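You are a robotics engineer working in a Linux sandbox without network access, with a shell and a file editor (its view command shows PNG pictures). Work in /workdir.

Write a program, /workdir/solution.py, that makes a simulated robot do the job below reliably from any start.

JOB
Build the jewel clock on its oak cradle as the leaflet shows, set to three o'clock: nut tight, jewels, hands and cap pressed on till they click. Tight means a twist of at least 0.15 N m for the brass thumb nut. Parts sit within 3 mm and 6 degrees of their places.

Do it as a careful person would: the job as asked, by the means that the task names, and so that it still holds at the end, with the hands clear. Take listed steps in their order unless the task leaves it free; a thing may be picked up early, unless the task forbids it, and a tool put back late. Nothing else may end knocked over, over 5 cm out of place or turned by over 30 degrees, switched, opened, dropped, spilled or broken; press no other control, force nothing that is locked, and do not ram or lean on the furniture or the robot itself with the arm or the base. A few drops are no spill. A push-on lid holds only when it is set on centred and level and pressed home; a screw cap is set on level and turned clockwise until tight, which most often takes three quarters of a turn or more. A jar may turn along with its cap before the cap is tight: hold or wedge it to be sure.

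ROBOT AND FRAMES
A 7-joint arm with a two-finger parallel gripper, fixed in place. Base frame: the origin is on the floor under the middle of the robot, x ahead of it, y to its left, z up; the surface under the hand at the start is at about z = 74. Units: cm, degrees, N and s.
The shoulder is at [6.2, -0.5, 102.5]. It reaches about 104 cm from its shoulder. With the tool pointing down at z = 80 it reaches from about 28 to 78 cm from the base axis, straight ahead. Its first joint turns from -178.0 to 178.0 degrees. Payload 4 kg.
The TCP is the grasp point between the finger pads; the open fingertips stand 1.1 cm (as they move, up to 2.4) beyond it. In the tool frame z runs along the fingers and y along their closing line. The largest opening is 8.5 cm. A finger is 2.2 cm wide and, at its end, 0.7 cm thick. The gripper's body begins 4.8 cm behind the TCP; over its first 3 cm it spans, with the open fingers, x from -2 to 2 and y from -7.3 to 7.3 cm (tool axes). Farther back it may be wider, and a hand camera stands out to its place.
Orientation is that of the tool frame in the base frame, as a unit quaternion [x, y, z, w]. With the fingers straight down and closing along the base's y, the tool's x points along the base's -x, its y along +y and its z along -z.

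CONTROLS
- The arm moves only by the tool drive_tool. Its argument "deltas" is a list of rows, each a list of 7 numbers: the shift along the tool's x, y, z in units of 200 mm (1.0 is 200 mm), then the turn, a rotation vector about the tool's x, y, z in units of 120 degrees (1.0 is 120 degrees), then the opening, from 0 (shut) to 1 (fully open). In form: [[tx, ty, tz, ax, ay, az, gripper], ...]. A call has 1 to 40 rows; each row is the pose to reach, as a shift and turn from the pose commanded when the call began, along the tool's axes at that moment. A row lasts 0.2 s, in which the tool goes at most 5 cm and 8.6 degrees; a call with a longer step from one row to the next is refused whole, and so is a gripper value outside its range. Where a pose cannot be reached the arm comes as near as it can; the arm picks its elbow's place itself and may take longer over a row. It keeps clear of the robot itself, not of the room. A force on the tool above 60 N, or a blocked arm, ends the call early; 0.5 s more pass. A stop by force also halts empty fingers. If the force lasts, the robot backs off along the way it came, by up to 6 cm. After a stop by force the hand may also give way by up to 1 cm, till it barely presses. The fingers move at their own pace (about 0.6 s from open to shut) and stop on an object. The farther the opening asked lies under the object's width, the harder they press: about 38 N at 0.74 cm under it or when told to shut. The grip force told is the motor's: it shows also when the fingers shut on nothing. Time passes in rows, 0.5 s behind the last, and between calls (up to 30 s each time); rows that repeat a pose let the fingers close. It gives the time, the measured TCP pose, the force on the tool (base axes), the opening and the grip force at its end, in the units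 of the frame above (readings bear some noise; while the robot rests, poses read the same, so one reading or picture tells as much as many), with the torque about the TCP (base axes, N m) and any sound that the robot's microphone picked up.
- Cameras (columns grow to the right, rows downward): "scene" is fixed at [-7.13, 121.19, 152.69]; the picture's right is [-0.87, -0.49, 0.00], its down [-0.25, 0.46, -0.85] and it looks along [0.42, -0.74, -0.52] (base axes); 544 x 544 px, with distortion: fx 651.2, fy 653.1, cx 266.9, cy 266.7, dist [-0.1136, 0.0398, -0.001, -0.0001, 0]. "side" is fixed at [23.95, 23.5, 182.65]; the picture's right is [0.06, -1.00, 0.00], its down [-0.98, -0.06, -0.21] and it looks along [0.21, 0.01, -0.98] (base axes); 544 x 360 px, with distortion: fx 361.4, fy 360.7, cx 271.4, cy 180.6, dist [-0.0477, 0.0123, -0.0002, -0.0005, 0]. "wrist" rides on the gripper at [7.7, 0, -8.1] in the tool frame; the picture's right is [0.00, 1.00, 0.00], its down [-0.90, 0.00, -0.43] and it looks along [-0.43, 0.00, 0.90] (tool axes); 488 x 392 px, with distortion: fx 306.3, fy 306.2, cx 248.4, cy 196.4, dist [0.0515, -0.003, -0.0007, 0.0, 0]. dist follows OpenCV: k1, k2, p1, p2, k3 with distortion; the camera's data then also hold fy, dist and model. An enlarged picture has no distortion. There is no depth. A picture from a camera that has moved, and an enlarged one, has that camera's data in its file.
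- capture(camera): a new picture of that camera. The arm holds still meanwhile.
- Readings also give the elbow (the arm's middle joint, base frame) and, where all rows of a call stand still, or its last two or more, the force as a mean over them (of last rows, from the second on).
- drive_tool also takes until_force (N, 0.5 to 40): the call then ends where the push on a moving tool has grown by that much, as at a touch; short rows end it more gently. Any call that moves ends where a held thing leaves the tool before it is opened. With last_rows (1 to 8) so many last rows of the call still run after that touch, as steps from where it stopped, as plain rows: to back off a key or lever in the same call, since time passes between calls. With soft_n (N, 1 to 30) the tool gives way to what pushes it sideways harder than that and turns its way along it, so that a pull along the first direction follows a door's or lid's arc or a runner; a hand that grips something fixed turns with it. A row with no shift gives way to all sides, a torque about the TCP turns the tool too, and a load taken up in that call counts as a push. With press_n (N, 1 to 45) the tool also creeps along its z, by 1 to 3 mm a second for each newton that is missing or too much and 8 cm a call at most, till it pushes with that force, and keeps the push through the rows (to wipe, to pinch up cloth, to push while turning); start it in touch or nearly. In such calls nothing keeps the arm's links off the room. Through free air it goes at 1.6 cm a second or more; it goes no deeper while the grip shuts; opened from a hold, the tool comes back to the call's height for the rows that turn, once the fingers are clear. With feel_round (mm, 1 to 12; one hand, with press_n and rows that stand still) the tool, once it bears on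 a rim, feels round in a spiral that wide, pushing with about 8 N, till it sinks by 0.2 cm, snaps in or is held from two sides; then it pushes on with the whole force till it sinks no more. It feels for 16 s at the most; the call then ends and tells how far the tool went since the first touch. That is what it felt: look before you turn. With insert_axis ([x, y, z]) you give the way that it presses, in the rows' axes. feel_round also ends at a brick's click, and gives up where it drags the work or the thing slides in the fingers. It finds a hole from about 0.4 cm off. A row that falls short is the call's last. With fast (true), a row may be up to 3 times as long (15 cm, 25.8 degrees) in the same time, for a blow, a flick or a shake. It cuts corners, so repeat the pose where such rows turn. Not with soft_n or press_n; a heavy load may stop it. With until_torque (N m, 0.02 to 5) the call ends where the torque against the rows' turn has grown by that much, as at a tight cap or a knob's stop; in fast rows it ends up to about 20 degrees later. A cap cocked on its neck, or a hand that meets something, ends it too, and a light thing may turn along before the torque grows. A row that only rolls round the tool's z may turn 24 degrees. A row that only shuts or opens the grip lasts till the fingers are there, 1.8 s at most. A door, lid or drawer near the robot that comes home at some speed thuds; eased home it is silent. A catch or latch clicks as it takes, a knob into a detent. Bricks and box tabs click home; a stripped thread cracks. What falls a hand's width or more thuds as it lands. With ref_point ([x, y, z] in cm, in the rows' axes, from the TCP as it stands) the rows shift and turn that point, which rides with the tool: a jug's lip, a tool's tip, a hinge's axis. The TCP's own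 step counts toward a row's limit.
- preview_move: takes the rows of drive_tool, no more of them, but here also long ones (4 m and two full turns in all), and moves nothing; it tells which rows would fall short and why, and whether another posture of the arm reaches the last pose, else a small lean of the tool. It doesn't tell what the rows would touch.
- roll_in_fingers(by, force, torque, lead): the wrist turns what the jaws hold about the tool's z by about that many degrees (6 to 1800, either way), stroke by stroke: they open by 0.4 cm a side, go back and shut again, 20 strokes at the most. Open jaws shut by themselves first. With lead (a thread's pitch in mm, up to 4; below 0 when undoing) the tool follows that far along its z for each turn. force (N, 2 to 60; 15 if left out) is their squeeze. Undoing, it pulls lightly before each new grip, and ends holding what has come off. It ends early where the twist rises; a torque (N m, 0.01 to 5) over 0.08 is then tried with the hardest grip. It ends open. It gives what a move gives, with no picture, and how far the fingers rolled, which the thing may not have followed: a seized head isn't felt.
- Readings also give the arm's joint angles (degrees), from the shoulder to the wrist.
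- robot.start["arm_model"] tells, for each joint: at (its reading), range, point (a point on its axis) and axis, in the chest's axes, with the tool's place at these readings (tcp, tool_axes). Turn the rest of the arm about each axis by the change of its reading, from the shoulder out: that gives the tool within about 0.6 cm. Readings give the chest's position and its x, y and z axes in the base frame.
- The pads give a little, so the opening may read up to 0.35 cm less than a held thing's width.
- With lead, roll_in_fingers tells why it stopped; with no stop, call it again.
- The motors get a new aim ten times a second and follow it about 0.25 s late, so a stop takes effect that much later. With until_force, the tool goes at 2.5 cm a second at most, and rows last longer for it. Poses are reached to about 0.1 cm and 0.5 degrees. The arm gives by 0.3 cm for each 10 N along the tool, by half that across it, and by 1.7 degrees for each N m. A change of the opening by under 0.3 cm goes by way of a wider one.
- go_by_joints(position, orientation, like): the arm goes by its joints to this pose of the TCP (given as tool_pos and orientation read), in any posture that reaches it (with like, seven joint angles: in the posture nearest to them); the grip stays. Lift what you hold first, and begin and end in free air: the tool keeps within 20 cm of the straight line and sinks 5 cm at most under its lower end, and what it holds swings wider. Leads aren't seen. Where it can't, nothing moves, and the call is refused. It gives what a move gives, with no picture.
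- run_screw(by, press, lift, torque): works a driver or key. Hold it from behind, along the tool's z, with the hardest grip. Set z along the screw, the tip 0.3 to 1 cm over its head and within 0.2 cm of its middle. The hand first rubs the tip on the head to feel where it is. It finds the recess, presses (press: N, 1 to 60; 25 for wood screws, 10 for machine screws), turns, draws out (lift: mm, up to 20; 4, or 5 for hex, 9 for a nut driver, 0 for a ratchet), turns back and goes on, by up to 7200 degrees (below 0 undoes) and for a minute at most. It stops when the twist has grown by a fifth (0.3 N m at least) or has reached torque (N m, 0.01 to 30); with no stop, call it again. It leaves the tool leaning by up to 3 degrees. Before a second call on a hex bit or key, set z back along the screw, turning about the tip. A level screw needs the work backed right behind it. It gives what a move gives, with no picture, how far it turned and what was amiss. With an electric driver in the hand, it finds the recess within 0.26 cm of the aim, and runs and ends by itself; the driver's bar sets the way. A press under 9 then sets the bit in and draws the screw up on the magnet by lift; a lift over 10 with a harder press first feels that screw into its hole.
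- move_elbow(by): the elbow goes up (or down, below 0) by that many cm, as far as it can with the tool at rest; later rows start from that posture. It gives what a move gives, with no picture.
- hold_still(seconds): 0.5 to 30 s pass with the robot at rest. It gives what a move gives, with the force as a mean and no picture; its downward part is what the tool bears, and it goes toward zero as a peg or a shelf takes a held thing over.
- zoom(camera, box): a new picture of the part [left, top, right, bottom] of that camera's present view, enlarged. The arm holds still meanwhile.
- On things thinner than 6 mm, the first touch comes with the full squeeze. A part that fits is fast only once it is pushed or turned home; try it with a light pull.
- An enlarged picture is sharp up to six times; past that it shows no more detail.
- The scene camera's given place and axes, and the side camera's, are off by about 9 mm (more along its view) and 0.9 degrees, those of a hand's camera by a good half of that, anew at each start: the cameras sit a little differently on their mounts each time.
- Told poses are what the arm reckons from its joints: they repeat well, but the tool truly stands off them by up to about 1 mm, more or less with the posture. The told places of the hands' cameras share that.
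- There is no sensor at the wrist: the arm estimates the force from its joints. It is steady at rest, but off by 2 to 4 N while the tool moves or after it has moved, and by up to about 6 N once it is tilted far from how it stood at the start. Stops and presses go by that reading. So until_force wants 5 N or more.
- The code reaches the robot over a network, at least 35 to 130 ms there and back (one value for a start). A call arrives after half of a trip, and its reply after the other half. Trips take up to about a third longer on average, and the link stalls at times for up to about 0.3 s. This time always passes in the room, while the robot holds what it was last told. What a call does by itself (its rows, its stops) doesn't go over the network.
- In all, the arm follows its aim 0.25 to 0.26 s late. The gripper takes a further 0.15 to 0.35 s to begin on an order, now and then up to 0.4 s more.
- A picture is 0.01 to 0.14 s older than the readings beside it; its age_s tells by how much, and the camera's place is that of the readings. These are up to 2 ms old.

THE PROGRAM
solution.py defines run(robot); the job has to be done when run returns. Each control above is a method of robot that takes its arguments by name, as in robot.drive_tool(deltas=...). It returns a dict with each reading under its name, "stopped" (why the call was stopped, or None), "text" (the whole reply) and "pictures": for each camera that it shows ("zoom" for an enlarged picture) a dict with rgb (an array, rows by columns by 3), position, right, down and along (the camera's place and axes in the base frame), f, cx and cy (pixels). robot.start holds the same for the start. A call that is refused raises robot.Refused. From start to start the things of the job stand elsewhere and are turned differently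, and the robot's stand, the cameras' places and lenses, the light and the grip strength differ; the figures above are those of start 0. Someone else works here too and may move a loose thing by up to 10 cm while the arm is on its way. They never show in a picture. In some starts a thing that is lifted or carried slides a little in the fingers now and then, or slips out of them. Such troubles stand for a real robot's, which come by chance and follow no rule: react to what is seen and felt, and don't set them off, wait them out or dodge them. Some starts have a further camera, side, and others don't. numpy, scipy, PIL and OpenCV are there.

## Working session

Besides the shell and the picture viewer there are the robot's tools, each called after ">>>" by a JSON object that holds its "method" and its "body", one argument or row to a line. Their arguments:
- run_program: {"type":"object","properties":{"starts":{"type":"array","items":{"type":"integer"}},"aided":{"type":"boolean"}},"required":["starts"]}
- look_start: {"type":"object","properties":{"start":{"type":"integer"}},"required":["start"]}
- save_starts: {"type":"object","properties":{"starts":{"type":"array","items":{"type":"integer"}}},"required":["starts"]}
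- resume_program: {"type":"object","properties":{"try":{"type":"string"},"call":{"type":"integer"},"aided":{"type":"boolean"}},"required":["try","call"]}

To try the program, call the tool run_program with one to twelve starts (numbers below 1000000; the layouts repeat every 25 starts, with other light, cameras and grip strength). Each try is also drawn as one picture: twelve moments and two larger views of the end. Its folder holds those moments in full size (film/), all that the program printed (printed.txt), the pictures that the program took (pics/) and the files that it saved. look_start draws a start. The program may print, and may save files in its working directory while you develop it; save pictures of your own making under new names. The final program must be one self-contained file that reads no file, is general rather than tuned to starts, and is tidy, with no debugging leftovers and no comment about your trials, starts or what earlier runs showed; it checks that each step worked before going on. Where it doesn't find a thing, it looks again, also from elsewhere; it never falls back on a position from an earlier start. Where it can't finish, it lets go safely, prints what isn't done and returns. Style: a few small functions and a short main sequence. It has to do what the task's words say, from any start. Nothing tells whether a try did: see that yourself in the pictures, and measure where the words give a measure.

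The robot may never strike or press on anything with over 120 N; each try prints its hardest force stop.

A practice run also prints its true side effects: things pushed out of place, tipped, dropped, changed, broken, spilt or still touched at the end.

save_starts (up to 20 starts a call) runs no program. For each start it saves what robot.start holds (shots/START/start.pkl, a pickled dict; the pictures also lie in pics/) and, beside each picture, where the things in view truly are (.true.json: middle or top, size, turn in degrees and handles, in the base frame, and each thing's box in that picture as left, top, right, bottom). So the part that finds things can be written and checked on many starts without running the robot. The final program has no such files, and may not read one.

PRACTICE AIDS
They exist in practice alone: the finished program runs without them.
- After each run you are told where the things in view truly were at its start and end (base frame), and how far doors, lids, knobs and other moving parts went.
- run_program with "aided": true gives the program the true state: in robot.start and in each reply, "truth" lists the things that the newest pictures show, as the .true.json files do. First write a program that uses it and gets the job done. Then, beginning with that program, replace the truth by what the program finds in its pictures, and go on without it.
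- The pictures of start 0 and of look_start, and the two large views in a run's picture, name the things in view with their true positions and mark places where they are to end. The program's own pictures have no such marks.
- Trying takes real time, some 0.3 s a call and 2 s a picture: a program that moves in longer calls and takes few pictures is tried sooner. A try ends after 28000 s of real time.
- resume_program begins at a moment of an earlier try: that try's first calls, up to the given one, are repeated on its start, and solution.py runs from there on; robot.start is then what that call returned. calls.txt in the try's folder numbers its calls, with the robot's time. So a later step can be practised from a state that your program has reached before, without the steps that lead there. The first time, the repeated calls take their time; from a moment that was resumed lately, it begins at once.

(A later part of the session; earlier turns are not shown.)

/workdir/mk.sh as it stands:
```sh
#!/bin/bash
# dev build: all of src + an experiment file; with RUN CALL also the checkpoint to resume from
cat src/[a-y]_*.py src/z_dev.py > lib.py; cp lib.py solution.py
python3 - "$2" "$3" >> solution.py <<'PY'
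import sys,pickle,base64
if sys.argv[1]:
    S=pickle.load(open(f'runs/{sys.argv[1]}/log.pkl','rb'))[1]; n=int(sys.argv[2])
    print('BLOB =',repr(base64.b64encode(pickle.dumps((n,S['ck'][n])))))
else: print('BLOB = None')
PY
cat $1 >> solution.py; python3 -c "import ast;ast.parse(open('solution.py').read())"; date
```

```bash
cd /workdir && cat src/g_parts.py src/h_bench.py
```

```text
# ---------------------------------------------------------------- the parts, in the leaflet's order

@dataclass(eq=False)
class Part:
    name: str
    kind: str            # which map of the survey shows it
    shape: Shape
    turns: list          # the ways it may lie
    seat: np.ndarray     # its place in the clock's frame
    mark: Shape          # what shows that place while the part hangs over it
    entry: float         # how far above its seat it comes free
    width: float         # across the round side that the fingers take
    side: tuple          # from where to where that side reaches, along the part's axis
    keep: float          # the fingers stay above this height of the part while they fit it
    folds: int = 0       # in how many turns about its axis it looks much the same; 0 if its turn is free
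    slack: float = 40    # how far askew it may be let go and still fall upright
    short: float = 0     # how far above its seat it is let go
    shut: float = 0      # the opening asked while it is held
    straddle: float = 0  # the opening with which the fingertips press on its top
    clicks: bool = False

    @property
    def middle(self):
        return np.mean(self.side) * Z

    @property
    def radius(self):
        return norm(self.shape.corners[:, :2]).max()

    @property
    def corners(self):
        """The shape's corners and the middle of its foot."""
        return np.r_[self.shape.corners, [0 * Z]]


def turns(yaws, *tilts):
    return [pose(turn=yaw * Z) @ pose(turn=tilt) for tilt in tilts for yaw in yaws]


def propped(yaws, *steeper):
    tips = [*product([15], range(0, 360, 90)), *product(steeper, range(0, 360, 45))]
    return [tilt @ T for T in turns(yaws, 0 * X) for tilt in turns([0], 0 * X, *[tip * toward(a) for tip, a in tips])]


FLAT = turns([0], 0 * X) + turns(range(0, 360, 15), 25 * Y, 90 * Y)
TUMBLED = turns([0], 0 * X, 180 * X) + turns(range(0, 360, 15), 90 * Y)
ASKEW = [(0, 0), (-9, 0), (-18, 0), (18, 0), (8, 180), (-15, 180), (8, 90), (8, -90), (-8, 35), (-8, -35)]
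STREWN = [T @ pose(turn=roll * X) for pitch, roll in ASKEW for T in turns(range(0, 360, 5), pitch * Y)]

PARTS = [
    Part("movement", "movement", MOVEMENT, propped(range(0, 90, 6), 28) + turns(range(0, 360, 6), 90 * X), pose(-2 * Z), POCKET,
         entry=2.0, width=0.8, side=(2.5, 4.6), keep=2.5, folds=4, slack=15, straddle=1.3),
    Part("rubber ring", "ring", RING, FLAT, pose(-0.4 * Z), SHAFT_IN_POCKET,
         entry=5.6, width=2.35, side=(-0.3, 0.4), keep=-0.3, short=0.75, shut=1.8, straddle=1.2),
    Part("face", "face", FACE, propped(range(0, 30, 3)), pose(), None,
         entry=5.2, width=4.4, side=(0.75, 1.6), keep=0.75, folds=12, slack=15, straddle=1.5),
    Part("washer", "washer", WASHER, FLAT, pose(1.6 * Z), SHAFT_IN_BOSS,
         entry=3.6, width=2.75, side=(-0.3, 0.4), keep=-0.3, short=0.75, straddle=1.2),
    Part("nut", "nut", NUT, FLAT, pose(2.0 * Z), SHAFT_IN_BOSS,
         entry=3.2, width=2.35, side=(0, 0.8), keep=0.1, short=0.5, straddle=1.2),
    *[Part(f"{colour} jewel at {hour or 12}", colour, JEWEL, TUMBLED, pose(SOCKETS[hour]), FACE,
           entry=0.5, width=2.0, side=(0.15, 1.24), keep=0.6, slack=20, clicks=True) for hour, colour in enumerate(2 * list(HUES))],
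    Part("hour hand", "hand", HOUR, STREWN, pose(2.95 * Z, -90 * Z), FACE,
         entry=2.3, width=1.6, side=(0.1, 0.85), keep=0.2, folds=1, straddle=0.75, clicks=True),
    Part("minute hand", "hand", MINUTE, STREWN, pose(3.85 * Z), FACE,
         entry=1.4, width=1.6, side=(0.1, 0.85), keep=0.2, folds=1, straddle=0.55, clicks=True),
    Part("cap", "cap", CAP, TUMBLED, pose(4.8 * Z), FACE,
         entry=0.5, width=1.35, side=(0, 0.95), keep=0.15, slack=25, clicks=True),
]


# ---------------------------------------------------------------- the bench: what stands in the hand's way

SLACK = 1.3  # how much wider than a part the fingers open to take it
FURNITURE = np.array([(-99, 99, -99, 99, BENCH_Z), (-16, 16, -40, 40, BOARD_Z), (0, 99, 42.5, 99, 4.5),
                      (-99, 99, -99, WALL, 99)])  # table, board, tray and wall: x and y from and to, and the top
CRADLE_BLOCK = np.array([(-9.2, 11.2, -9.2, 9.2, 0)])
BULK = {"face": [(9.2, 0.6), (2.3, 1.6)], "movement": [(3.4, 1.6), (0.6, 7.2)], "ring": [(1.2, 0.4)], "washer": [(1.4, 0.4)],
        "nut": [(1.2, 0.8)], "hand": [(0.8, 0.9)], "cap": [(0.7, 1.3)], **{colour: [(1.0, 1.7)] for colour in HUES}}


@cache
def hand_points(width, slack=SLACK):
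    """Points on the fingers, open and shut on this width, then points that keep the rest of the hand 1 cm clear."""
    tip, near = fingertip(width), width / 2
    pads = [(x, s * y, z) for x in (-1.1, -0.55, 0, 0.55, 1.1) for s in (-1, 1)
            for y, z in [(near, tip), (near + 0.7, tip), (near + slack / 2 + 0.75, tip - 0.05), (near + slack / 2 + 1.7, tip - 1.5)]]
    links = [(x, s * y, z) for x in (-2.6, 0, 2.6) for s in (-1, 1) for y, z in [(near + 4.5, -1), (1.5, -1), (7.5, -4), (4, -4)]]
    body = [r * toward(a) + z * Z for r, z in [(4.8, -7), (5, -12), (5.5, -18), (5.5, -26), (6, -33)] for a in range(0, 360, 45)]
    fittings = [(x, y, z) for x, z in [(10.2, -8), (7.5, -6), (-7, -8), (9, -16)] for y in (-2.5, 2.5)]
    return np.array(pads), np.array(links + body + fittings)


def gaps_to_blocks(points, blocks):
    x, y, z = np.moveaxis(points, -1, 0)[..., None]
    x0, x1, y0, y1, top = blocks.T
    return np.maximum(np.max([x0 - x, x - x1, y0 - y, y - y1], 0) - 0.1, z - top)


class Bench:
    """What is known of the bench: the clock so far, the loose parts and the part in the fingers."""

    def __init__(self, arm):
        self.arm = arm
        self.frame = self.clock = calibrate(arm, find_cradle(arm))
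        self.survey = Survey(arm, self.frame)
        self.survey.look_everywhere()
        self.todo = list(PARTS)
        self.part = self.held = None  # the part in the fingers and its pose in the tool's frame
        self.lost_at, self.tried = None, []  # where a part was last lost, and where the next one was sought in vain
        self.parked = []  # where parts were set down
        self.runout = 0 * Z  # where the shaft stands in the face's hole
        self.leaflet = LEAFLET  # how near its foot may be

    def seat(self, part):
        return self.clock @ pose(self.runout * (part.seat[2, 3] > 2.5)) @ part.seat

    def near_clock(self, point):
        return point is not None and norm((point - self.clock[:3, 3])[:2]) < 12

    def on_clock(self, points):
        return (abs(apply(inv(self.clock), points)[..., :2] - (1, 0)) < (10.5, 9.5)).all(-1)

    def by_leaflet(self, points):
        """Which points may lie over the leaflet, whose drawings can pass for parts."""
        local = apply(inv(self.frame), points)
        return (local[..., 0] > LEAFLET + 1.6) & (abs(local[..., 1] + 3) < 29)

    def on_dial(self, points):
        """Which points lie over the face, whose pattern can pass for parts."""
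        dial = self.clock[:3, 3:].T if self.has(FACE) else self.survey.spots("face", 0.45)[0][:1]
        return (norm(points[..., None, :2] - dial[:, :2]) < 9.2).any(-1)

    def loose(self, kind):
        """Where parts of this kind seem to lie on the bench."""
        spots = self.survey.spots(kind, 0.45)[0]
        return spots[~self.on_clock(spots) & ~self.by_leaflet(spots)]

    def fitted(self):
        return [part for part in PARTS if part not in self.todo]

    def has(self, shape):
        return any(part.shape is shape for part in self.fitted())

    def posts(self, but=None, T=None):
        """All but one part at the pose T, as upright cylinders in the base frame: x, y, radius and top."""
        own = apply(T, np.r_[but.shape.points[::2], [but.middle]]) if but else np.zeros((1, 3))
        things = [(apply(self.clock, (9.9, y, 0)), [(0.4, 1.5)]) for y in (-1.45, 1.45)]
        things += [(self.seat(part)[:3, 3], BULK[part.kind]) for part in self.fitted()]
        things += [(apply(self.clock, socket), [(1.1, 0.45)]) for socket in SOCKETS if self.has(FACE)]
        for kind in dict.fromkeys(part.kind for part in self.todo):
            count, rise = {"face": (1, 0.5), "movement": (1, 0), "ring": (1, 1.3), "washer": (1, 1.3)}.get(kind, (4, 0))
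            apart = 1.2 if but and (but.folds or but.kind == kind) else 0.5
            things += [(spot + (rise - 0.7) * Z, np.add(BULK[kind], (0.1, 0))) for spot in self.loose(kind)[:count]
                       if norm((own - spot)[:, :2]).min() > apart]
        things += [(apply(self.frame, (-11.5, y, BOARD_Z)), [(0.4, 1.8)]) for y in (24.5, 30.5)]  # the ring's and washer's pegs
        return np.array([(*foot[:2], radius, foot[2] + height) for foot, bulk in things for radius, height in bulk])

    def gaps(self, points, posts):
        """Roughly how far each point is from the nearest thing."""
        local = apply(inv(self.frame), points)
        x, y, z = np.moveaxis(local, -1, 0)[..., None]
        leaflet = np.max([self.leaflet + 0.45 * (z - BENCH_Z) - x, abs(y + 3) - 29, z - 26], 0)
        rounds = np.maximum(norm(points[..., None, :2] - posts[:, :2]) - posts[:, 2] - 0.2, points[..., 2:] - posts[:, 3])
        cradle = gaps_to_blocks(apply(inv(self.clock), points), CRADLE_BLOCK)
        return np.concatenate([gaps_to_blocks(local, FURNITURE), cradle, rounds, leaflet], -1).min(-1)

    def leeway(self, T, posts, width):
        """How far the hand's body stays clear of things at this pose, and the elbow of the wall."""
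        elbow = apply(inv(self.frame), elbow_of(T))[1] - WALL - 11
        return min(self.gaps(apply(T, hand_points(width)[1]), posts).min(), elbow)

    def aloft(self, T):
        """The pose raised till the hand and its load pass over everything: low, but high near the shaft and the tray."""
        pads, rest = hand_points(max(self.arm.width, self.arm.opening if self.part is None else 0))
        load = apply(self.held, self.part.corners) if self.part else pads
        points = apply(T, np.r_[pads, rest + 0.5 * Z, load])
        local = apply(inv(self.frame), points)
        shaft = self.clock[:3, 3:].T if self.has(MOVEMENT) else self.loose("movement")[:1]
        tall = (norm(points[:, None, :2] - shaft[:, :2]) < 4).any(1) | (local[:, 0] > -3) & (local[:, 1] > 39.5)
        return nudged(T, max(0, (np.where(tall, 6.4 + 0.6 * self.has(CAP), 3.2) - local[:, 2]).max()) * Z)

    def rise(self):
        self.arm.move(self.aloft(self.arm.at))

    def travel(self, goal):
        """Up, across and down to the goal."""
        if self.arm.sags() or self.arm.is_wound_up():
            self.rise()
            self.arm.straighten(self.frame[:3, 3])
        start = self.aloft(self.arm.at)
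        path = [start] + line_to(start, self.aloft(goal), 2.8 if self.part else 4.0)
        heights = np.array([self.aloft(T)[2, 3] for T in path])
        heights[:-1] = np.maximum(heights[:-1], heights[1:])
        heights[1:] = np.maximum(heights[1:], heights[:-1])
        heights = np.minimum(np.maximum.accumulate(heights), np.maximum.accumulate(heights[::-1])[::-1])
        path = [nudged(T, (height - T[2, 3]) * Z) for T, height in zip(path, heights)]
        self.arm.move(path[0], *path, path[-1], goal, step=3.0 if self.part else 4.6)
        if norm((self.arm.at - drawn_in(goal))[:3, 3]) > 1 or norm(turn_of(inv(goal) @ self.arm.at)) > 4:
            raise Trouble("the arm did not get there")

    def picture_from(self, T, point, half):
        self.travel(T)
        return self.arm.picture(point, half)

    def look_at(self, point, half):
        """Two enlarged pictures of a place, from either side; by the leaflet or the wall the hand keeps back."""
        distance, posts = max(22, 2.6 * half), self.posts()
        for lean, aside in product((0, 15, 30), (0, distance / 3)):
            poses = [self.arm.viewpoint(point, distance, 0, lean, aside + side * distance / 4) for side in (-1, 1)]
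            if min(self.leeway(T, posts, FULL_OPENING) for T in poses) > 0:
                return [self.picture_from(T, point, half) for T in poses]
        raise Trouble("a place is out of sight")

    def look_across(self, point, half):
        """Up to two slanting pictures of a place, from the left and from the right."""
        views, posts = [], self.posts()
        for side in (-1, 1):
            poses = [self.arm.viewpoint(point, max(20, 2.6 * half), side * heading, -17) for heading in (90, 60, 120, 30)]
            poses = [T for T in poses if self.leeway(T, posts, FULL_OPENING) > 1]
            views += [self.picture_from(T, point, half) for T in poses[:1]]
        return views


# ---------------------------------------------------------------- finding things

FAINT, CLEAR, SURE = 0.45, 0.55, 0.68  # shares of a part's outline that show in the pictures


def tilt_of(T):
    return np.degrees(np.arccos(np.clip(T[2, 2], -1, 1)))


def lowest(part, T):
    return apply(T, part.corners)[:, 2].min()


def darkness(view, point):
    """How light the picture is at a point, as a share of what lies around it."""
    def light(radius):
        pixels = view.project(point + np.array([radius * toward(angle) for angle in range(0, 360, 20)]))
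        return np.median([view.lab[v, u, 0] for u, v in pixels.clip(0, view.size - 1).astype(int)])
    return light(0.45) / light(1.8)


def colour_of(views, bench, T):
    """The name of the colour of the jewel at this pose."""
    points = apply(T, (JEWEL.points - 0.8 * Z) * 0.8 + 0.8 * Z)
    rgb = [view.rgb[v, u] for view in views for u, v in view.project(points).clip(0, view.size - 1).astype(int)]
    lab = to_lab(np.array([rgb]) * bench.survey.gains)
    return max(HUES, key=lambda name: tint(lab, HUES[name]).sum())


def fit_lying(views, bench, shape, ways, centre, spot, span):
    """The best fit of a shape that lies on the bench in one of these ways, with its centre near the spot."""
    guesses = []
    for way in ways:
        T = pose(turn=turn_of(bench.frame)) @ way
        guesses.append(nudged(T, np.r_[(spot - apply(T, centre))[:2], spot[2] - 0.9 - apply(T, shape.corners)[:, 2].min()]))
    rise = 2.4 if shape is MOVEMENT and bench.on_clock(spot) else 1.4
    return best_fit(views, shape, search(views, shape, guesses, span, rise)[:12])


def fit_hand(views, bench, spot):
    """Finds a dark hub first and then the blade on it; returns which hand it is and its pose."""
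    hub = fit_lying(views, bench, HUB, FLAT, 0.42 * Z, spot, 2.5)
    centre = apply(hub, 0.42 * Z)
    trace("hub", support(views, HUB, hub)[0], np.array([darkness(view, centre) for view in views]))
    if min(darkness(view, centre) for view in views) > 0.65:
        return HUB, hub
    guesses = [pose(centre) @ way @ pose(-0.42 * Z) for way in STREWN]
    fits = [(shape, best_fit(views, shape, search(views, shape, guesses, 0.3, 0.6)[:12])) for shape in (HOUR, MINUTE)]
    return max(fits, key=lambda fit: support(views, *fit)[1])


def polish(views, shape, T):
    """Rocks a rough fit to and fro, for a part that lies at an odd angle."""
    for _ in range(2):
        guesses = [T @ pose(Z, turn) @ pose(-Z) for turn in product((0, -8, 8), repeat=3)]
        T = best_fit(views, shape, search(views, shape, guesses, 0.6, 0.6)[:5] + [T])
    return T


def is_plausible(views, bench, part, T):
    """A part is not sunk into the face or a fitted jewel, nor drawn on the leaflet; a jewel has its colour, a hand its hub."""
    height, middle = lowest(part, T) - bench.frame[2, 3], apply(T, part.middle)
    jewels = [apply(bench.seat(other), other.middle) for other in bench.fitted() if other.shape is JEWEL]
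    if bench.has(FACE) and norm((T - bench.clock)[:2, 3]) < 8 and height < 0.2 or any(norm(middle - jewel) < 1.2 for jewel in jewels):
        return False
    if bench.by_leaflet(middle) and abs(height - BENCH_Z) > 0.4:
        return False
    if part.shape is JEWEL:
        trace("colour", colour_of(views, bench, T))
        return colour_of(views, bench, T) == part.kind
    return part.kind != "hand" or support(views, HUB, T)[0] > 0.4


def recognise(views, bench, part, spot):
    """The part's pose near the spot, or None if the pictures show something else; and how much of its outline shows."""
    shape = part.shape
    if part.kind == "hand":
        shape, T = fit_hand(views, bench, spot)
    else:
        T = fit_lying(views, bench, shape, part.turns, min(part.middle[2], 1) * Z, spot, 1.5 + 0.3 * min(part.radius, 7))
    if part.folds and shape is part.shape and support(views, shape, T)[0] < SURE:
        T = polish(views, shape, T)
    if part.folds > 1:
        T = best_fit(views, shape, [T @ pose(turn=360 * k / part.folds * Z) for k in range(part.folds)])
    share = support(views, shape, T)[0]
    trace("recognise", part.name, shape is part.shape, share, rel(shown(views, shape, T), bench.frame))
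    LOG and LOG[-1].update(spot=spot)
    least = CLEAR if part.folds > 1 or bench.on_dial(T[:3, 3]) or bench.by_leaflet(T[:3, 3]) else FAINT
    if shape is not part.shape or share < least or not is_plausible(views, bench, part, T):
        return None, share * (shape is not HUB)
    return settle(views, bench, part, T), share


def settle(views, bench, part, T):
    """A part that lies nearly level lies quite level: on the table, the board, a peg, the cradle or the face."""
    rest = round(tilt_of(T) / 90) * 90
    if abs(tilt_of(T) - rest) < (4 if part.folds else 9):
        T = nudged(T, turn=swing(T[:3, 2], unit(T[:3, 2] * ((1, 1, 0) if rest == 90 else Z))))
        rise = min(bench.frame[2, 3] + np.array([BENCH_Z, BOARD_Z, BOARD_Z + 1, -0.4, 0, 0.6]) - lowest(part, T), key=abs)
        if abs(rise) < 0.45:
            T = refine(views, part.shape, nudged(T, rise * Z), SLIDE)
    return T


def examine(bench, part, spot):
    """The part's pose at this spot, or None; what is in doubt or tipped over is also looked at from the sides."""
    point, half = spot + (part.shape is MOVEMENT) * 2 * Z, min(part.radius + 2.2, 12.5)
    bench.tried.append(spot)
    views = bench.look_at(point, half)
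    T, share = recognise(views, bench, part, spot)
    if 0.35 < share < SURE or T is not None and tilt_of(T) > 20:
        T, share = recognise(views + bench.look_across(point, half), bench, part, spot)
    if T is not None and share > SURE:
        bench.tried.pop()
    return T


def caught_on_shaft(bench, part):
    """The pose of a clock hand that hangs on the shaft's tip, or None."""
    views = bench.look_at(bench.clock[:3, 3] + 3 * Z, 8.5)
    guesses = [bench.clock @ pose(5.3 * Z) @ way @ pose(-part.middle) for way in turns(range(0, 360, 5), *np.outer(range(0, 61, 12), Y))]
    T = shown(views, part.shape, best_fit(views, part.shape, search(views, part.shape, guesses, 1.0, 0.8)[:12]))
    trace("on shaft", support(views, part.shape, T)[0], rel(T, bench.clock))
    return T if support(views, part.shape, T)[0] > SURE else None


def likeliest(bench, part):
    """The best place to look next and its worth; places on the clock, far from a loss or tried before count less."""
    spots, worth = bench.survey.spots(part.kind, 0.25)

    def near(points, radius):
        return sum(norm((spots - point)[:, :2]) < radius for point in points)

    on_dial = bench.on_dial(spots) & (part.shape is not FACE)
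    away = np.full(len(spots), 99) if bench.lost_at is None else norm((spots - bench.lost_at)[:, :2])
    worth = worth - 0.6 * near(bench.tried, 1.5) - 9 * near([bench.seat(other)[:3, 3] for other in bench.fitted()[3:]], 1.4)
    worth -= on_dial * (0.2 + 0.4 * near(apply(bench.clock, SOCKETS), 1)) + 0.3 * bench.by_leaflet(spots)
    worth -= (on_dial | bench.on_clock(spots) | bench.by_leaflet(spots)) * 0.8 * (away > 16)
    worth += 0.6 - ((away - 8) / 30).clip(0, 0.6)
    return (spots[worth.argmax()], worth.max()) if worth.max(initial=-9) > -2 else (None, 0)


def find(bench, part):
    """Tries the likely places in turn, and looks over the bench again when they fail."""
    T = caught_on_shaft(bench, part) if part.kind == "hand" and bench.near_clock(bench.lost_at) else None
    if T is not None:
        return T
    for sweep in range(4):
        if sweep:
            bench.survey.look_everywhere()
        for _ in range(4):
            spot, worth = likeliest(bench, part)
            if spot is None:
                break
            trace("try", worth, apply(inv(bench.frame), spot))
            T = examine(bench, part, spot)
            if T is not None:
                return T
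            if worth > 0.6:
                bench.survey.look_around(spot)
    raise Impasse(f"the {part.name} is nowhere to be seen")


def find_clock(bench):
    """Finds the cradle, or the face on it, again after it may have been moved."""
    shape, folds = (FACE_ON_CRADLE, 12) if bench.has(FACE) else (CRADLE, 1)
    views = bench.look_at(bench.clock[:3, 3], 15)
    T, _ = track(views, shape, [bench.clock @ pose(turn=yaw * Z) for yaw in range(0, 360 // folds, 3)], 11, SLIDE)
    T = best_fit(views, shape, [T @ pose(turn=360 * k / folds * Z) for k in range(folds)], SLIDE)
    trace("clock", support(views, shape, T)[0], rel(T, bench.clock))
    if support(views, shape, T)[0] > 0.4 and (norm((T - bench.clock)[:3, 3]) > 0.25 or norm(turn_of(inv(bench.clock) @ T)) > 1):
        bench.clock = T
```

```bash
cd /workdir && cat src/i_grasp.py src/j_fit.py
```

```text
# ---------------------------------------------------------------- choosing a hold

LEANS = (-35, 55)  # how far the hand can lean, with its camera underneath and on top
STEEPEST = 78  # how far it can lean a little way above the board
FLATS = [22.5 + 45 * k for k in range(-4, 4)]  # held from these headings, a clock hand's hub does not turn in the fingers
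SHIFTS = np.array([(x, 0, z) for x in np.arange(-1.5, 1.6, 0.25) for z in np.arange(-0.4, 1.3, 0.05)])


def lean_of(T):
    return np.degrees(np.arctan2(T[2, 0], -T[2, 2]))


def approaches(bench, T, headings=None):
    """The ways to come at a part from above: cost, and the tool's heading and angle in the part's frame."""
    level = np.cross(T[:3, 2], Z) if 5 < tilt_of(T) < 175 else bench.frame[:3, 1]
    for heading in headings or bearing(level @ T[:3, :3]) + np.arange(0, 360, 15):
        for angle in range(-180, 180, 5):
            tool = T @ pointing((0, 0, 0), heading, angle)
            if abs(tool[2, 1]) < 0.25 and LEANS[0] - 1 < lean_of(tool) < LEANS[1] + 1 and reachable(tool @ pose(-3 * Z)):
                yield abs(tilt_and_heading(tool)[1]) / 150 + 2 * abs(tool[2, 1]) + abs(lean_of(tool)) / 100, heading, angle


def hold_at(bench, part, T, posts, heading, angle, up, keep):
    """The best hold from one direction whose fingers stay above keep along up: its cost and the tool in the part's frame."""
    G, tip = pointing(part.middle, heading, angle) @ pose(-fingertip(part.width) * Z), fingertip(part.width)
    pads = hand_points(part.width)[0] + SHIFTS[:, None]
    line = apply(inv(G), np.linspace(*part.side, 15)[:, None] * Z) - SHIFTS[:, None]
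    inside = np.minimum(1.1 - abs(line[..., 0]), tip - line[..., 2] + 0.15 * abs(np.cos(np.radians(angle))))
    contact = (inside / 0.3).clip(0, 1).mean(1)
    margin = 0.12 if part.keep > 0 else 0  # for a thin part the fingertips go right down
    clash = np.maximum(margin - bench.gaps(apply(T @ G, pads), posts).min(1), keep - (apply(G, pads) @ up).min(1))
    own = apply(inv(G), part.shape.points[::2]) if part.folds else np.zeros((1, 3))
    own = own[abs(abs(own[:, 1]) - part.width / 2 - 0.8) < 0.7] - SHIFTS[:, None]
    clash = np.maximum(clash, 0.12 + np.minimum(1.1 - abs(own[..., 0]), tip - own[..., 2]).max(1, initial=-1))
    cost = 3 * (1 - contact) + 10 * (0.3 - contact).clip(0) + 20 * clash.clip(0) + 0.4 * abs(SHIFTS[:, 0])
    G = G @ pose(SHIFTS[cost.argmin()])
    return cost.min() + 3 * max(0, -bench.leeway(T @ G, posts, part.width)), G


def best_hold(bench, part, T, options, limit):
    """Picks among (cost, heading, angle, up, keep) options; returns the tool's pose in the part's frame, or None, and up."""
    posts, best = bench.posts(part, T), (limit, None, None)
    for extra, *option in sorted(options, key=lambda option: option[0]):
        if extra > best[0] - 0.5:
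            break
        cost, G = hold_at(bench, part, T, posts, *option)
        if cost < 4.5 and cost + extra < best[0] and workable(T @ G):
            best = (cost + extra, G, option[2]); note = cost, extra, option[:2], lean_of(T @ G), tilt_and_heading(T @ G)[1]
    trace("hold", *(note if best[1] is not None else ["none"]))
    return best[1:]


def plan_fitting(bench, part, T):
    """A hold in which the part can go straight to its seat, or None."""
    options = []
    for cost, heading, angle in approaches(bench, T, FLATS if part.kind == "hand" else None):
        tool = bench.seat(part) @ pointing(3 * Z, heading, angle)
        if part.folds:
            blade_hidden = part.kind == "hand" and abs(heading) > 30
            cost += abs(tilt_and_heading(tool)[1]) / 150 + blade_hidden + 9 * (not workable(tool))
        if abs(angle) <= 30:
            options.append((cost + abs(angle) / 15, heading, angle, Z, part.keep))
    return best_hold(bench, part, T, options, 7)[0]


def plan_turning(bench, part, T):
    """A hold in which the part can be set down as near to upright as may be, and its direction that will then be up."""
    options = []
    for cost, heading, angle in approaches(bench, T):
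        def up_at(lean):
            return (pointing(0 * Z, heading, angle) @ inv(pointing(0 * Z, 0, lean)))[:3, 2]

        for rest, slack in [(0, part.slack)] + [(90, 15), (-90, 15), (180, 15)] * (part.turns is not FLAT):
            lean = np.clip(wrap(angle - rest), *LEANS)
            askew, floor = abs(wrap(angle - rest - lean)), (part.corners @ up_at(lean)).min()
            if askew <= slack and (rest == 0 or floor > -max(1.6, part.width * 0.8) or part.shape is MOVEMENT):
                extra = abs(rest) / 12 + 2 * askew / slack + abs(lean) / 60
                options.append((cost + extra, heading, angle, up_at(lean), floor + min(0.1, part.keep)))
        if part.kind == "hand" and 145 <= angle <= 155 and up_at(STEEPEST)[0] > 0.9:  # raised past upright, the blade tips it over
            options.append((cost + angle / 30, heading, angle, up_at(STEEPEST), -9))
    return best_hold(bench, part, T, options, 24)


# ---------------------------------------------------------------- taking and setting down

def pick(bench, part, T, G, width=0, twist=0):
    """Looks once more from just above, takes the part and lifts it; a twist first frees it from a catch."""
    arm, width = bench.arm, width or part.width
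    arm.opening = width + SLACK
    bench.travel(nudged(T @ G, 5 * Z))
    view = arm.picture(apply(T, part.middle), min(part.radius + 1.2, 7))
    seen, share = track([view], part.shape, [T], 0.6, SLIDE if part.folds or tilt_of(T) % 180 > 5 else SLIDE[:5] + (99,))
    trace("above", share, rel(seen, T), rel(view.tool, arm.at))
    if share < 0.38:
        raise Trouble("it has been moved")
    arm.move(nudged(seen @ G, 2.2 * Z))
    if arm.move(seen @ G, step=0.5, until_force=9) and arm.at[2, 3] > (seen @ G)[2, 3] + 0.25:
        raise Miss("the fingers met something")
    held = inv(arm.at) @ seen
    arm.grip(part.shut)
    trace("grip", arm.width, arm.reply["gripper_force"])
    if not min(width, part.width) - 0.4 < arm.width < max(width, part.width) + 0.3:
        arm.grip(width + SLACK)
        raise Miss("the fingers missed it")
    bench.part, bench.held, bench.tried = part, nudged(held, -apply(held, part.middle)[1] * Y), []
    bench.survey.forget(apply(seen, part.middle), 1.5 if part.kind == "hand" else part.radius + 0.6)
    if twist:
        arm.roll(twist, step=2); say(arm, "twist")
    arm.move(nudged(arm.at, 2.5 * Z), step=1)
    bench.leaflet = LEAFLET


def let_go(bench, slack):
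    """Eases any push and opens the fingers a little."""
    arm = bench.arm
    if norm((arm.reading() - arm.at)[:3, 3]) > 0.12:
        arm.move(arm.reading())
    arm.grip(arm.width + slack)
    bench.part = bench.held = None


def free_spot(bench, lean):
    """The tool's pose that stands its load on a fresh, clear part of the board, where the hand can go on turning it."""
    part, posts, best = bench.part, bench.posts(), (-np.inf, None)
    later = LEANS if tilt_of(pointing(0 * Z, 0, lean) @ bench.held) > 45 and lean <= LEANS[1] + 1 else ()
    points = np.r_[apply(bench.held, part.corners), *hand_points(part.width)]
    for x, y, heading in product(range(-12, 13, 2), (*range(-36, -12, 2), *range(14, 37, 2)), (0, -35, 35, -70, 70)):
        spot = apply(bench.frame, (x, y, BOARD_Z))
        room = min((norm(posts[:, :2] - spot[:2]) - posts[:, 2]).min(), abs(y) - 9.5, 17 - abs(x), 41 - abs(y)) - part.radius
        worth = min(room, 4) - abs(norm((spot - SHOULDER)[:2]) - 52) / 5 - norm(spot - bench.arm.at[:3, 3]) / 50 - abs(heading) / 40
        worth -= sum(norm((spot - used)[:2]) < 5 for used in bench.parked[-3:])
        if worth > best[0]:
            tool = pointing(spot, azimuth(spot) + heading, lean)
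            tool = nudged(tool, np.r_[(spot - apply(tool @ bench.held, part.middle))[:2], spot[2] - apply(tool, points)[:, 2].min()])
            for T in [tool] + [pointing(spot + Z, azimuth(spot) + heading, other) @ pose(-2 * Z) for other in later]:
                worth += 2 * min(0, bench.leeway(T, posts, part.width)) - 9 * (not workable(T))
            if worth > best[0] and workable(tool):
                best = worth, tool
    if best[1] is None:
        raise Trouble("there is no room to set it down")
    trace("spot", best[0], lean, rel(best[1], bench.frame)[:3], tilt_and_heading(best[1])[1])
    return best[1]


def set_down(bench, up=Z):
    """Stands the held part on the board, with its direction up as nearly upward as the hand can lean."""
    arm, part = bench.arm, bench.part
    up = bench.held[:3, :3] @ up
    tool = free_spot(bench, np.clip(np.degrees(np.arctan2(up[0], -up[2])), LEANS[0], STEEPEST if part.kind == "hand" else LEANS[1]))
    spot = apply(tool @ bench.held, part.middle)
    bench.travel(nudged(tool, 4 * Z))
    arm.move(nudged(tool, -0.1 * Z), step=0.25, until_force=8); say(arm, "down")
    let_go(bench, SLACK)
    bench.survey.expect(part.kind, spot)
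    bench.parked.append(spot)
    arm.move(nudged(arm.at, 2.5 * Z), step=1.5)


def rescue(bench, part, T, missed):
    """Takes a part out of a tight place, gripped however it lies but not along the missed hold, to open ground."""
    centre, posts, best = apply(T, part.middle), bench.posts(part, T), (np.inf, None, None)
    own = apply(T, part.shape.points) - centre
    for heading in azimuth(centre) + np.arange(-90, 90, 10):
        across = own[abs(own @ toward(heading)) < 1.1] @ toward(heading + 90)
        width, alike = np.ptp(across), 0 if missed is None else abs((T @ missed)[:3, 1] @ toward(heading + 90))
        lump = replace(part, width=min(width, 5), side=(-0.3, 0.3), folds=0)
        middle = pose(centre + (across.min() + width / 2) * toward(heading + 90))
        for lean in (0, -15, 15, 30):
            cost, G = hold_at(bench, lump, middle, posts, heading, lean, Z, -9)
            cost += width + 2 * alike + abs(lean) / 30
            if cost < best[0] and width < 5 and reachable(middle @ G):
                best = cost, inv(T) @ middle @ G, width; note = heading - azimuth(centre), lean, width
    if best[0] > 12:
        raise Trouble("the fingers cannot get at it")
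    trace("rescue", best[0], *note)
    pick(bench, part, T, *best[1:])
    set_down(bench, T[2, :3])


# ---------------------------------------------------------------- fitting a part

def look_in_hand(bench, views):
    """Measures how the part now sits in the fingers: it may have turned as they shut, or slid since."""
    part, tool = bench.part, views[0].tool
    pivot = apply(bench.held, part.middle)
    rolls = (0, -14, 14) if part.keep < 0 else (0,)
    yaws = (0, -4, 4) if part.folds > 1 else (0,)
    guesses = [tool @ pose(pivot + slide * Z, (roll, pitch, 0)) @ pose(-pivot) @ bench.held @ pose(turn=yaw * Z)
               for slide in (0, 0.5, 1.0) for pitch in (0, -10, 10) for roll in rolls for yaw in yaws]
    T, share = track(views, part.shape, guesses, 0.7, (0, 0, 10, 0.7, 0.7, 99 * (part.folds < 2)))
    trace("in hand", share, rel(inv(tool) @ T @ inv(bench.held) @ pose(pivot), pose(pivot)), bench.arm.width)
    if share < 0.4:
        raise Trouble("it does not show clearly in the fingers")
    bench.held = inv(tool) @ T
    for view in views:
        view.covers.append((part.shape, T))


def tool_on_seat(bench):
    """Where the tool stands when its load is seated; a round part is turned so that the fingers have room."""
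    part, posts = bench.part, bench.posts()
    pads = hand_points(part.width, 0.8)[0]
    tools = [bench.seat(part) @ pose(turn=spin * Z) @ inv(bench.held) for spin in ([0] if part.folds else range(0, 360, 15))]
    posts = posts[(posts[:, 3] > apply(tools[0], pads)[:, 2].min() + 0.3) & (norm(posts[:, :2] - bench.seat(part)[:2, 3]) > 2)]

    def cost(tool):
        room = (norm(apply(tool, pads[pads[:, 2] > 1.5])[:, None, :2] - posts[:, :2]) - posts[:, 2]).min(initial=0.9)
        return abs(tilt_and_heading(tool)[1]) / 100 - 3 * room + 9 * (not workable(tool))

    return min(tools, key=cost)


def line_up(bench):
    """Hangs the part over its seat, looks at both, and returns the tool's pose that seats it."""
    arm, part = bench.arm, bench.part
    tool, height = tool_on_seat(bench), part.entry + (1.3 if part.folds > 1 else 1.8)
    bench.travel(nudged(tool, height * Z))
    for _ in range(3):
        if abs(arm.width - part.width) > 0.45:
            raise Trouble("it is no longer between the fingers")
        middle = apply(arm.at @ bench.held, part.middle)
        views = [arm.picture(middle - 1.5 * Z, 8 if part.clicks or part.folds else 4.5),
                 arm.picture(middle, min(part.width / 2 + 1.2, 4) if part.folds < 2 else 5)]
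        look_in_hand(bench, views)
        if part.mark:
            clock, share = track(views[:1], part.mark, [bench.clock], 0.6, SLIDE if part.mark in (POCKET, FACE) else SLIDE[:5] + (99,))
            trace("mark", share, rel(clock, bench.clock))
            if share < 0.3:
                raise Trouble("its seat is not where it was")
            bench.clock = clock
        now, seat = arm.at @ bench.held, bench.seat(part)
        if not part.folds:
            seat = nudged(now, (seat - now)[:3, 3], swing(now[:3, 2], Z))
        tool = seat @ inv(bench.held)
        off = inv(arm.at) @ nudged(tool, height * Z)
        if norm(tilt_and_heading(tool)[0]) > 42 or not reachable(tool):
            raise Trouble("it sits askew in the fingers")
        if norm(off[:3, 3]) < 0.6 and norm(turn_of(off)) < 8:
            break
        arm.move(nudged(tool, height * Z))
    return tool


def push_on(bench, tool):
    """Lowers the part onto its seat, feeling for the hole if it catches; returns whether it got there."""
    arm, part, snaps = bench.arm, bench.part, bench.arm.snaps

    def gap():
        return arm.reading()[2, 3] - tool[2, 3] - part.short

    def home():
        return arm.snaps > snaps if part.clicks else gap() < 0.3

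    arm.move(nudged(tool, (part.entry + 0.5) * Z))
    arm.move(nudged(tool, (part.short - 0.3) * Z), step=0.2, until_force=7); say(arm, "in"); trace("gap", gap(), (arm.reading() - tool)[:2, 3])
    if part.keep < 0:  # a thin part that is past the shaft's tip slides down by itself
        return gap() + part.short < part.entry - 1.2
    for push in (12, 18):
        if home():
            break
        if gap() < 0.3:
            arm.move(nudged(arm.at, -0.8 * Z), step=0.1, until_force=push)
        else:
            arm.drive([arm.at] * 3, press_n=push - 3, feel_round=2.5, insert_axis=(-arm.at[2, :3]).tolist())
        say(arm, f"push {push}"); trace("gap", gap(), (arm.reading() - tool)[:2, 3])
    return home()


def mount(bench):
    """Puts the held part on its seat and lets go of it."""
    arm, part = bench.arm, bench.part
    for _ in range(3):
        if push_on(bench, line_up(bench)):
            if part.shape is NUT:  # a quarter turn starts it on the thread
                axis = bench.clock[:3, 3]
                arm.drive([pose(axis - 0.008 * k * Z, -6.5 * k * Z) @ pose(-axis) @ arm.at for k in range(1, 15)])
                say(arm, "first turn")
            let_go(bench, 0.8); say(arm, "let go")
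            return
        arm.move(nudged(arm.at, (part.entry + 1) * Z), step=0.5)
    raise Trouble("it does not go on")


def stroke(arm):
    """Turns the nut on in steps; returns whether it stood fast, so that the grip rose and fell over two of its corners."""
    widths = [arm.width]
    for _ in range(13):
        arm.roll(18)
        widths.append(arm.width)
        changes = np.diff(widths)
        if min(changes.clip(0).sum(), -changes.clip(max=0).sum()) > 0.2:
            trace("tight", np.array(widths), arm.reply["gripper_force"], arm.reply["wrist_torque"][2])
            return True
    trace("stroke", np.array(widths), arm.reply["gripper_force"], arm.reply["wrist_torque"][2])
    return False


def tighten(bench):
    """Runs the nut down till the fingers slip round it: squeezing with about 25 N, that takes about 0.3 N m."""
    arm, axis = bench.arm, bench.clock[:3, 3]
    grasp = pointing(axis + (2.17 + fingertip(2.35)) * Z, azimuth(axis) + 120)
    arm.opening = 3.5
    bench.travel(nudged(grasp, 2 * Z))
    for _ in range(20):
        arm.move(grasp, step=1)
        arm.grip(max(0, 2.3 - 30 / arm.strength))
        if abs(arm.width - 2.3) > 0.3:
            arm.grip(3.5)
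            raise Trouble("the fingers missed it")
        tight = stroke(arm)
        arm.grip(3.5)
        if tight:
            return
        arm.roll((tilt_and_heading(arm.at)[1] - 120 + 330) % 360 - 330)
    raise Trouble("it does not come tight")


def press_on_top(bench, part):
    """Presses on a part with the fingertips."""
    arm, seat, snaps = bench.arm, bench.seat(part)[:3, 3], bench.arm.snaps
    top = 1.6 if part.shape is MOVEMENT else part.corners[:, 2].max()
    tool = pointing(seat + (top + fingertip(part.straddle)) * Z, azimuth(seat))
    arm.opening = part.straddle
    bench.travel(nudged(tool, (part.entry + 0.8) * Z))
    for push in (8, 13, 18) if part.clicks else (7,):
        arm.move(nudged(tool, -(0.04 * push) * Z), step=0.2 if push < 9 else 0.1, until_force=push); say(arm, f"tamp {part.name} {push}")
        trace("top", arm.reading()[2, 3] - tool[2, 3])
        if arm.snaps > snaps:
            break
    bench.rise()


def is_near(T, seat, part, rise):
    """Whether a part lies on its seat, or at most rise above it."""
    off = inv(seat) @ T
    askew = tilt_of(off) > 3 + 11 * rise or part.folds > 1 and abs(turn_of(off)[2]) > 4.5
    return norm(off[:2, 3]) < 0.4 and -0.35 < off[2, 3] < rise and not askew


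def on_seat(bench, part, rise=0.22):
    """Measures the part on its seat from two sides, and with it where the clock now stands; returns its pose or None."""
    views = bench.look_at(apply(bench.seat(part), part.middle), np.clip(part.radius + 2, 5.5, 10))
    if bench.has(FACE):
        bench.clock = track(views, FACE, [bench.clock], 0.5, SLIDE)[0]
    shape, seat = (BARE_SHAFT, bench.clock) if part.shape is MOVEMENT else (part.shape, bench.seat(part))
    guesses = [seat @ pose(turn=yaw * Z) for yaw in (range(0, 360, 2) if part.kind == "hand" else [0])]
    T = shown(views, shape, best_fit(views, shape, search(views, shape, guesses, 0.4, 1.0)[:5] + [seat], (0, 0, 0, 2, 2, 0)))
    trace("seated", part.name, support(views, shape, T)[0], rel(T, seat))
    if support(views, shape, T)[0] < CLEAR or not is_near(T, seat, part, rise):
        return None
    if part.shape in (MOVEMENT, FACE):
        bench.clock = nudged(bench.clock, (T - seat)[:3, 3] * (1, 1, 0), turn_of(T @ inv(seat)) * Z * (part.shape is FACE))
    elif part.shape is RING:
        bench.clock = track(views, BARE_SHAFT, [bench.clock], 0.4, SLIDE[:5] + (99,))[0]
    elif part.shape in (NUT, HOUR, MINUTE):
        bench.runout = (apply(inv(bench.clock), T[:3, 3]) * (1, 1, 0)).clip(-0.15, 0.15); trace("runout", bench.runout)
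    return T


def check_time(bench, part, T):
    """Takes a clock hand off again if it does not point to its hour."""
    error = turn_of(inv(bench.seat(part)) @ T)[2]
    if abs(error) > 4:
        level = bench.seat(part) @ pose(turn=error * Z)
        holds = [pointing((part.keep + fingertip(part.width)) * Z, heading) for heading in FLATS]
        pick(bench, part, level, min(holds, key=lambda G: abs(tilt_and_heading(level @ G)[1])), twist=8)
        raise Trouble("it points the wrong way")


def secure(bench, part):
    """Makes sure that the part is home; for a jewel, its click tells that."""
    if part.shape is NUT:
        tighten(bench)
        find_clock(bench)
    bench.rise()
    if part.shape is JEWEL:
        return
    T = on_seat(bench, part)
    if T is None:
        press_on_top(bench, part)
        T = on_seat(bench, part)
    if T is None:
        raise Trouble("it is not on its seat")
    if part.kind == "hand":
        check_time(bench, part, T)


def loose_catches(bench):
    return sum(part.clicks for part in bench.fitted()) - (bench.arm.snaps - bench.arm.pops)


def review(bench):
    """Looks the clock over: what has come off is to be done again, and what has not clicked is pressed home."""
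    views, rises = bench.look_at(bench.clock[:3, 3] + Z, 9.5), {}
    bench.clock = track(views, FACE, [bench.clock], 0.5, SLIDE)[0]
    for part in [part for part in bench.fitted()[::-1] if part.clicks]:
        T = shown(views, part.shape, refine(views, part.shape, bench.seat(part), LEVEL))
        trace("review", part.name, support(views, part.shape, T)[0], rel(T, bench.seat(part))[[0, 1, 2, 5]])
        if support(views, part.shape, T)[0] > CLEAR and is_near(T, bench.seat(part), part, 0.6):
            rises[part] = (T - bench.seat(part))[2, 3]
            for view in views:
                view.covers.append((part.shape, T))
        elif loose_catches(bench) > 0:
            bench.todo = [other for other in PARTS if other in bench.todo or other is part]
            bench.lost_at = bench.seat(part)[:3, 3]
    covered = {HOUR: bench.has(MINUTE), MINUTE: bench.has(CAP)}
    for part in sorted(rises, key=rises.get, reverse=True):
        if loose_catches(bench) > 0 and not covered.get(part.shape):
            press_on_top(bench, part)
    if bench.lost_at is not None:
        bench.survey.look_around(bench.lost_at)
```

```bash
cd /workdir && cat src/k_main.py src/z_dev.py x9.py x8b.py xx.py x0.py
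```

```text
# ---------------------------------------------------------------- the job

def recover(bench):
    """Gets the hand empty and clear, and looks at what has changed."""
    arm, part = bench.arm, bench.part
    here = np.r_[apply(arm.at, 2 * Z)[:2], bench.frame[2, 3] + BOARD_Z]
    bench.leaflet = LEAFLET
    arm.grip(arm.opening)
    if part and arm.width > part.shut + 0.2:
        set_down(bench)
    else:
        bench.part = bench.held = None
        bench.rise()
        bench.survey.look_around(here)
        bench.lost_at = here
    if bench.near_clock(here):
        find_clock(bench)


def attempt(bench, part, awkward):
    """Brings the part one step on: out of a tight place, upright, or onto its seat; returns whether it is fitted."""
    if not bench.near_clock(bench.lost_at) or on_seat(bench, part, 0.7) is None:
        T = find(bench, part)
        bench.lost_at, bench.leaflet = None, max(LEAFLET, apply(inv(bench.frame) @ T, part.corners)[:, 0].max())
        hold, up = plan_fitting(bench, part, T), None
        if hold is None:
            hold, up = plan_turning(bench, part, T)
        if hold is None or awkward:
            rescue(bench, part, T, hold)
            return False
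        pick(bench, part, T, hold)
        if up is not None:
            set_down(bench, up)
            return False
        mount(bench)
    bench.lost_at = None
    secure(bench, part)
    return True


def install(bench, part):
    """Fits a part, and starts over when something goes wrong."""
    trouble, misses = None, 0
    for _ in range(16):
        try:
            if trouble:
                recover(bench)
            trouble, awkward, misses = None, misses == 2, misses % 2
            if attempt(bench, part, awkward):
                return
            checkpoint(bench, "turned " + part.name)
        except Trouble as new:
            trouble, misses = new, misses + isinstance(new, Miss)
            print(f"{part.name}: {trouble}"); trace("TROUBLE", part.name, trouble)
    raise Impasse(f"the {part.name} could not be fitted")


def build(bench):
    for _ in range(len(PARTS) + 8):
        if bench.todo:
            TAG[0] = bench.todo[0].name; checkpoint(bench, "next " + bench.todo[0].name)
            install(bench, bench.todo[0])
            bench.todo.pop(0)
            if loose_catches(bench) > 0 or not bench.todo:
                TAG[0] = "review"; checkpoint(bench, "review")
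                review(bench)


def stand_clear(bench):
    """Sets down what the fingers still hold and lifts the hand away."""
    try:
        if bench.part:
            recover(bench)
        bench.rise()
        bench.arm.move(nudged(bench.arm.at, 5 * Z))
    except (Trouble, Impasse) as trouble:
        print(f"Could not stand clear: {trouble}")


def main(robot):
    try:
        bench = restore(robot, BLOB) if BLOB else Bench(Arm(Proxy(robot)))
    except (Trouble, Impasse) as trouble:
        print(f"Nothing is fitted: {trouble}")
        return
    try:
        build(bench)
    except (Trouble, Impasse) as trouble:
        print(f"Stopped: {trouble}")
    stand_clear(bench)
    undone = [part.name for part in bench.todo] + ["a click that was not heard"] * (loose_catches(bench) > 0)
    print("Not done: " + ", ".join(undone) if undone else "The clock is built and shows three o'clock.")


def run(robot):
    try:
        main(robot)
    except Exception:
        traceback.print_exc()
    dump()


# ---- development hooks
import os, pickle, time, traceback, base64, zlib
np.set_printoptions(precision=2, suppress=True, linewidth=170)
LOG = []
TAG = ['']
CALLS = [0]
def trace(*a):
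    TEXT.append(' '.join(str(x) for x in [f'[{CALLS[0]}]', *[round(float(x), 2) if isinstance(x, (float, np.floating)) else x for x in a]]))
    if os.environ.get('ECHO'): print(TEXT[-1])
TEXT = []
_vinit = View.__init__
def _logged(self, picture, mount, fix, width):
    _vinit(self, picture, mount, fix, width)
    self.n = len(LOG)
    LOG.append(dict(picture={k: v for k, v in picture.items() if k != 'rgb'}, png=cv2.imencode('.png', picture['rgb'])[1].tobytes(), mount=mount, fix=fix, width=width, tag=TAG[0], call=CALLS[0], fits=[]))
View.__init__ = _logged
STATE = {}
def dump():
    pickle.dump((LOG, STATE), open('log.pkl', 'wb')); open('trace.txt', 'w').write('\n'.join(TEXT) + '\n')
def shown(views, shape, T):
    name = [k for k, v in globals().items() if v is shape]
    for v in views:
        if hasattr(v, 'n') and v.n < len(LOG): LOG[v.n]['fits'].append((v.outline(shape, T)[1]))
    return T
def rel(T, ref=np.eye(4)):
    D = inv(ref) @ T
    return np.r_[D[:3, 3], turn_of(D)].round(2)
class Proxy:
    def __init__(self, robot, verbose=False):
        self._r, self.start, self.Refused, self.verbose = robot, robot.start, robot.Refused, verbose
    def __getattr__(self, name):
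        def call(**k):
            r = getattr(self._r, name)(**k)
            CALLS[0] += 1
            STATE.setdefault('calls', []).append((CALLS[0], name, {a: b for a, b in k.items() if a != 'deltas'}, r['text']))
            return r
        return call
def say(arm, what):
    r = arm.reply
    skip = ('tool_pos','force','wrist_torque','grip_width','gripper_force','stopped','text','pictures','orientation','joint angles','elbow','chest position','chest axes','clock',"joints allow a turn about the tool's z of")
    extra = [l for l in r['text'].split('\n') if l.split(':')[0] not in skip]
    text = '|'.join(l for l in extra if not l.startswith('mean force')).replace("; the commanded pose now lies on the row's line, as far along as the tool got", '').replace('the force on the tool changed by as much as was asked', 'FORCE').replace('; the commanded pose is now the measured one', '').replace('the torque grew by the amount asked', 'TORQUE')
    trace(what, 'F', r['force'], 'Tz', r['wrist_torque'][2], 'w', r['grip_width'], text[:300])
def checkpoint(bench, name):
    a = bench.arm
    maps = {k: zlib.compress((np.where(m > 0.15, m, 0).clip(0, 2.5) * 20000).astype(np.uint16).tobytes()) for k, m in bench.survey.maps.items()}
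    w = a.robot.start['pictures']['wrist']
    STATE.setdefault('ck', {})[CALLS[0]] = dict(name=name, arm={k: v for k, v in vars(a).items() if k != 'robot'} | dict(reply={k: v for k, v in a.reply.items() if k != 'pictures'}),
        wrist={**w, 'rgb': np.zeros(w['rgb'].shape[:2] + (0,))}, maps=maps, rounds=bench.survey.rounds, gains=bench.survey.gains, todo=[p.name for p in bench.todo],
        bench={k: v for k, v in vars(bench).items() if k not in ('arm', 'survey', 'todo', 'part')} | dict(part=bench.part and bench.part.name), extra=dict(EXTRA))
    trace('==', name, a.reply['clock'], 'J3', a.reply['joint angles'][2])
EXTRA = {}
def restore(robot, blob):
    call, c = pickle.loads(base64.b64decode(blob))
    CALLS[0] = call
    p = Proxy(robot); p.start = {**robot.start, 'pictures': {'wrist': c['wrist']}}
    a = Arm.__new__(Arm); vars(a).update(c['arm']); a.robot = p; a.strength = getattr(a, 'strength', 37)
    if 'clicks' in c['arm']: a.snaps, a.pops = a.clicks, 0; c['bench']['runout'] = np.array([-0.08, 0, 0])
    b = Bench.__new__(Bench); vars(b).update(c['bench']); b.arm = a
    b.tried = getattr(b, 'tried', []); b.parked = getattr(b, 'parked', []); b.leaflet = LEAFLET; a.knocks = 0; b.part = b.part and [q for q in PARTS if q.name == b.part][0]
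    b.survey = Survey(a, b.frame); b.survey.rounds = c['rounds']; b.survey.gains = c.get('gains', np.ones(3) / 255)
    b.survey.maps = {k: np.resize(np.r_[np.frombuffer(zlib.decompress(m), np.uint16), np.zeros(PLAN.size)], PLAN.shape[:2]) / 20000 for k, m in c['maps'].items()}
    b.todo = [q for q in PARTS if q.name in c['todo']]
    EXTRA.update(c['extra'])
    return b

def main(robot):
    bench = restore(robot, BLOB); arm = bench.arm
    arm.reply = robot.start; arm.at = arm.reading(); arm.opening = min(8.5, arm.width)
    try:
        FIRST(bench)
        for _ in range(COUNT):
            TAG[0] = bench.todo[0].name; checkpoint(bench, "next " + bench.todo[0].name)
            install(bench, bench.todo[0]); bench.todo.pop(0)
    except (Trouble, Impasse) as t:
        print("END", t)
    stand_clear(bench)

# stress test: every part is let fall once somewhere on its way
DROPPED = set()
RNG = np.random.default_rng(int(time.time()))
P_DROP = lambda part: 0.08 if part.shape is JEWEL else 1 if part.clicks else 0.1
_travel = Bench.travel
def _dropping(self, goal):
    arm = self.arm
    if self.part and self.part.name not in DROPPED:
        DROPPED.add(self.part.name)
        if RNG.random() < P_DROP(self.part):
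            def cut(*goals, **k):
                if len(goals) < 4:
                    return Arm.move(arm, *goals, **k)
                del arm.move
                n = max(2, round(len(goals) * RNG.uniform(0.3, 1.1)))
                arm.move(*goals[:n], **k)
                trace("DROP", self.part.name, rel(arm.at @ self.held, self.clock)[:3])
                arm.grip(arm.width + 1.0); arm.grip(0)
                raise Trouble("dropped for the test")
            arm.move = cut
    _travel(self, goal)
Bench.travel = _dropping
_print = print
def print(*a):
    if "for the test" not in str(a[0]): _print(*a)

def main(robot):
    bench = restore(robot, BLOB); arm = bench.arm
    arm.reply = robot.start; arm.at = arm.reading(); arm.opening = min(8.5, arm.width)
    try:
        FIRST(bench)
        for _ in range(COUNT):
            TAG[0] = bench.todo[0].name; checkpoint(bench, "next " + bench.todo[0].name)
            install(bench, bench.todo[0]); bench.todo.pop(0)
    except (Trouble, Impasse) as t:
        print("END", t)
    stand_clear(bench)
COUNT=1; FIRST=recover
```

```bash
cd /workdir && grep -n "==" runs/033_start54/trace.txt | tail -22 | head -12; sed -n '/\[690\]/,/\[730\]/p' runs/033_start54/trace.txt | head -30; (cat x9.py; echo "COUNT=1; FIRST=lambda b: None") > xx.py && ./mk.sh xx.py 033_start54 697
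```

```text
173:[493] == next yellow jewel at 8 663.3 J3 -11.1
185:[512] == next green jewel at 9 691.3 J3 -4.2
197:[529] == next blue jewel at 10 717.8 J3 -4.3
208:[559] == review 764.8 J3 -0.1
222:[566] == next purple jewel at 11 777.5 J3 0.0
234:[584] == next hour hand 807.1 J3 16.5
263:[649] == next minute hand 928.7 J3 5.9
287:[697] == turned minute hand 1035.0 J3 -0.5
299:[716] == turned minute hand 1077.7 J3 -0.5
311:[735] == turned minute hand 1121.2 J3 0.2
323:[754] == turned minute hand 1163.7 J3 -0.2
335:[773] == turned minute hand 1206.5 J3 -0.4
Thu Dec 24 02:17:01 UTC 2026
```

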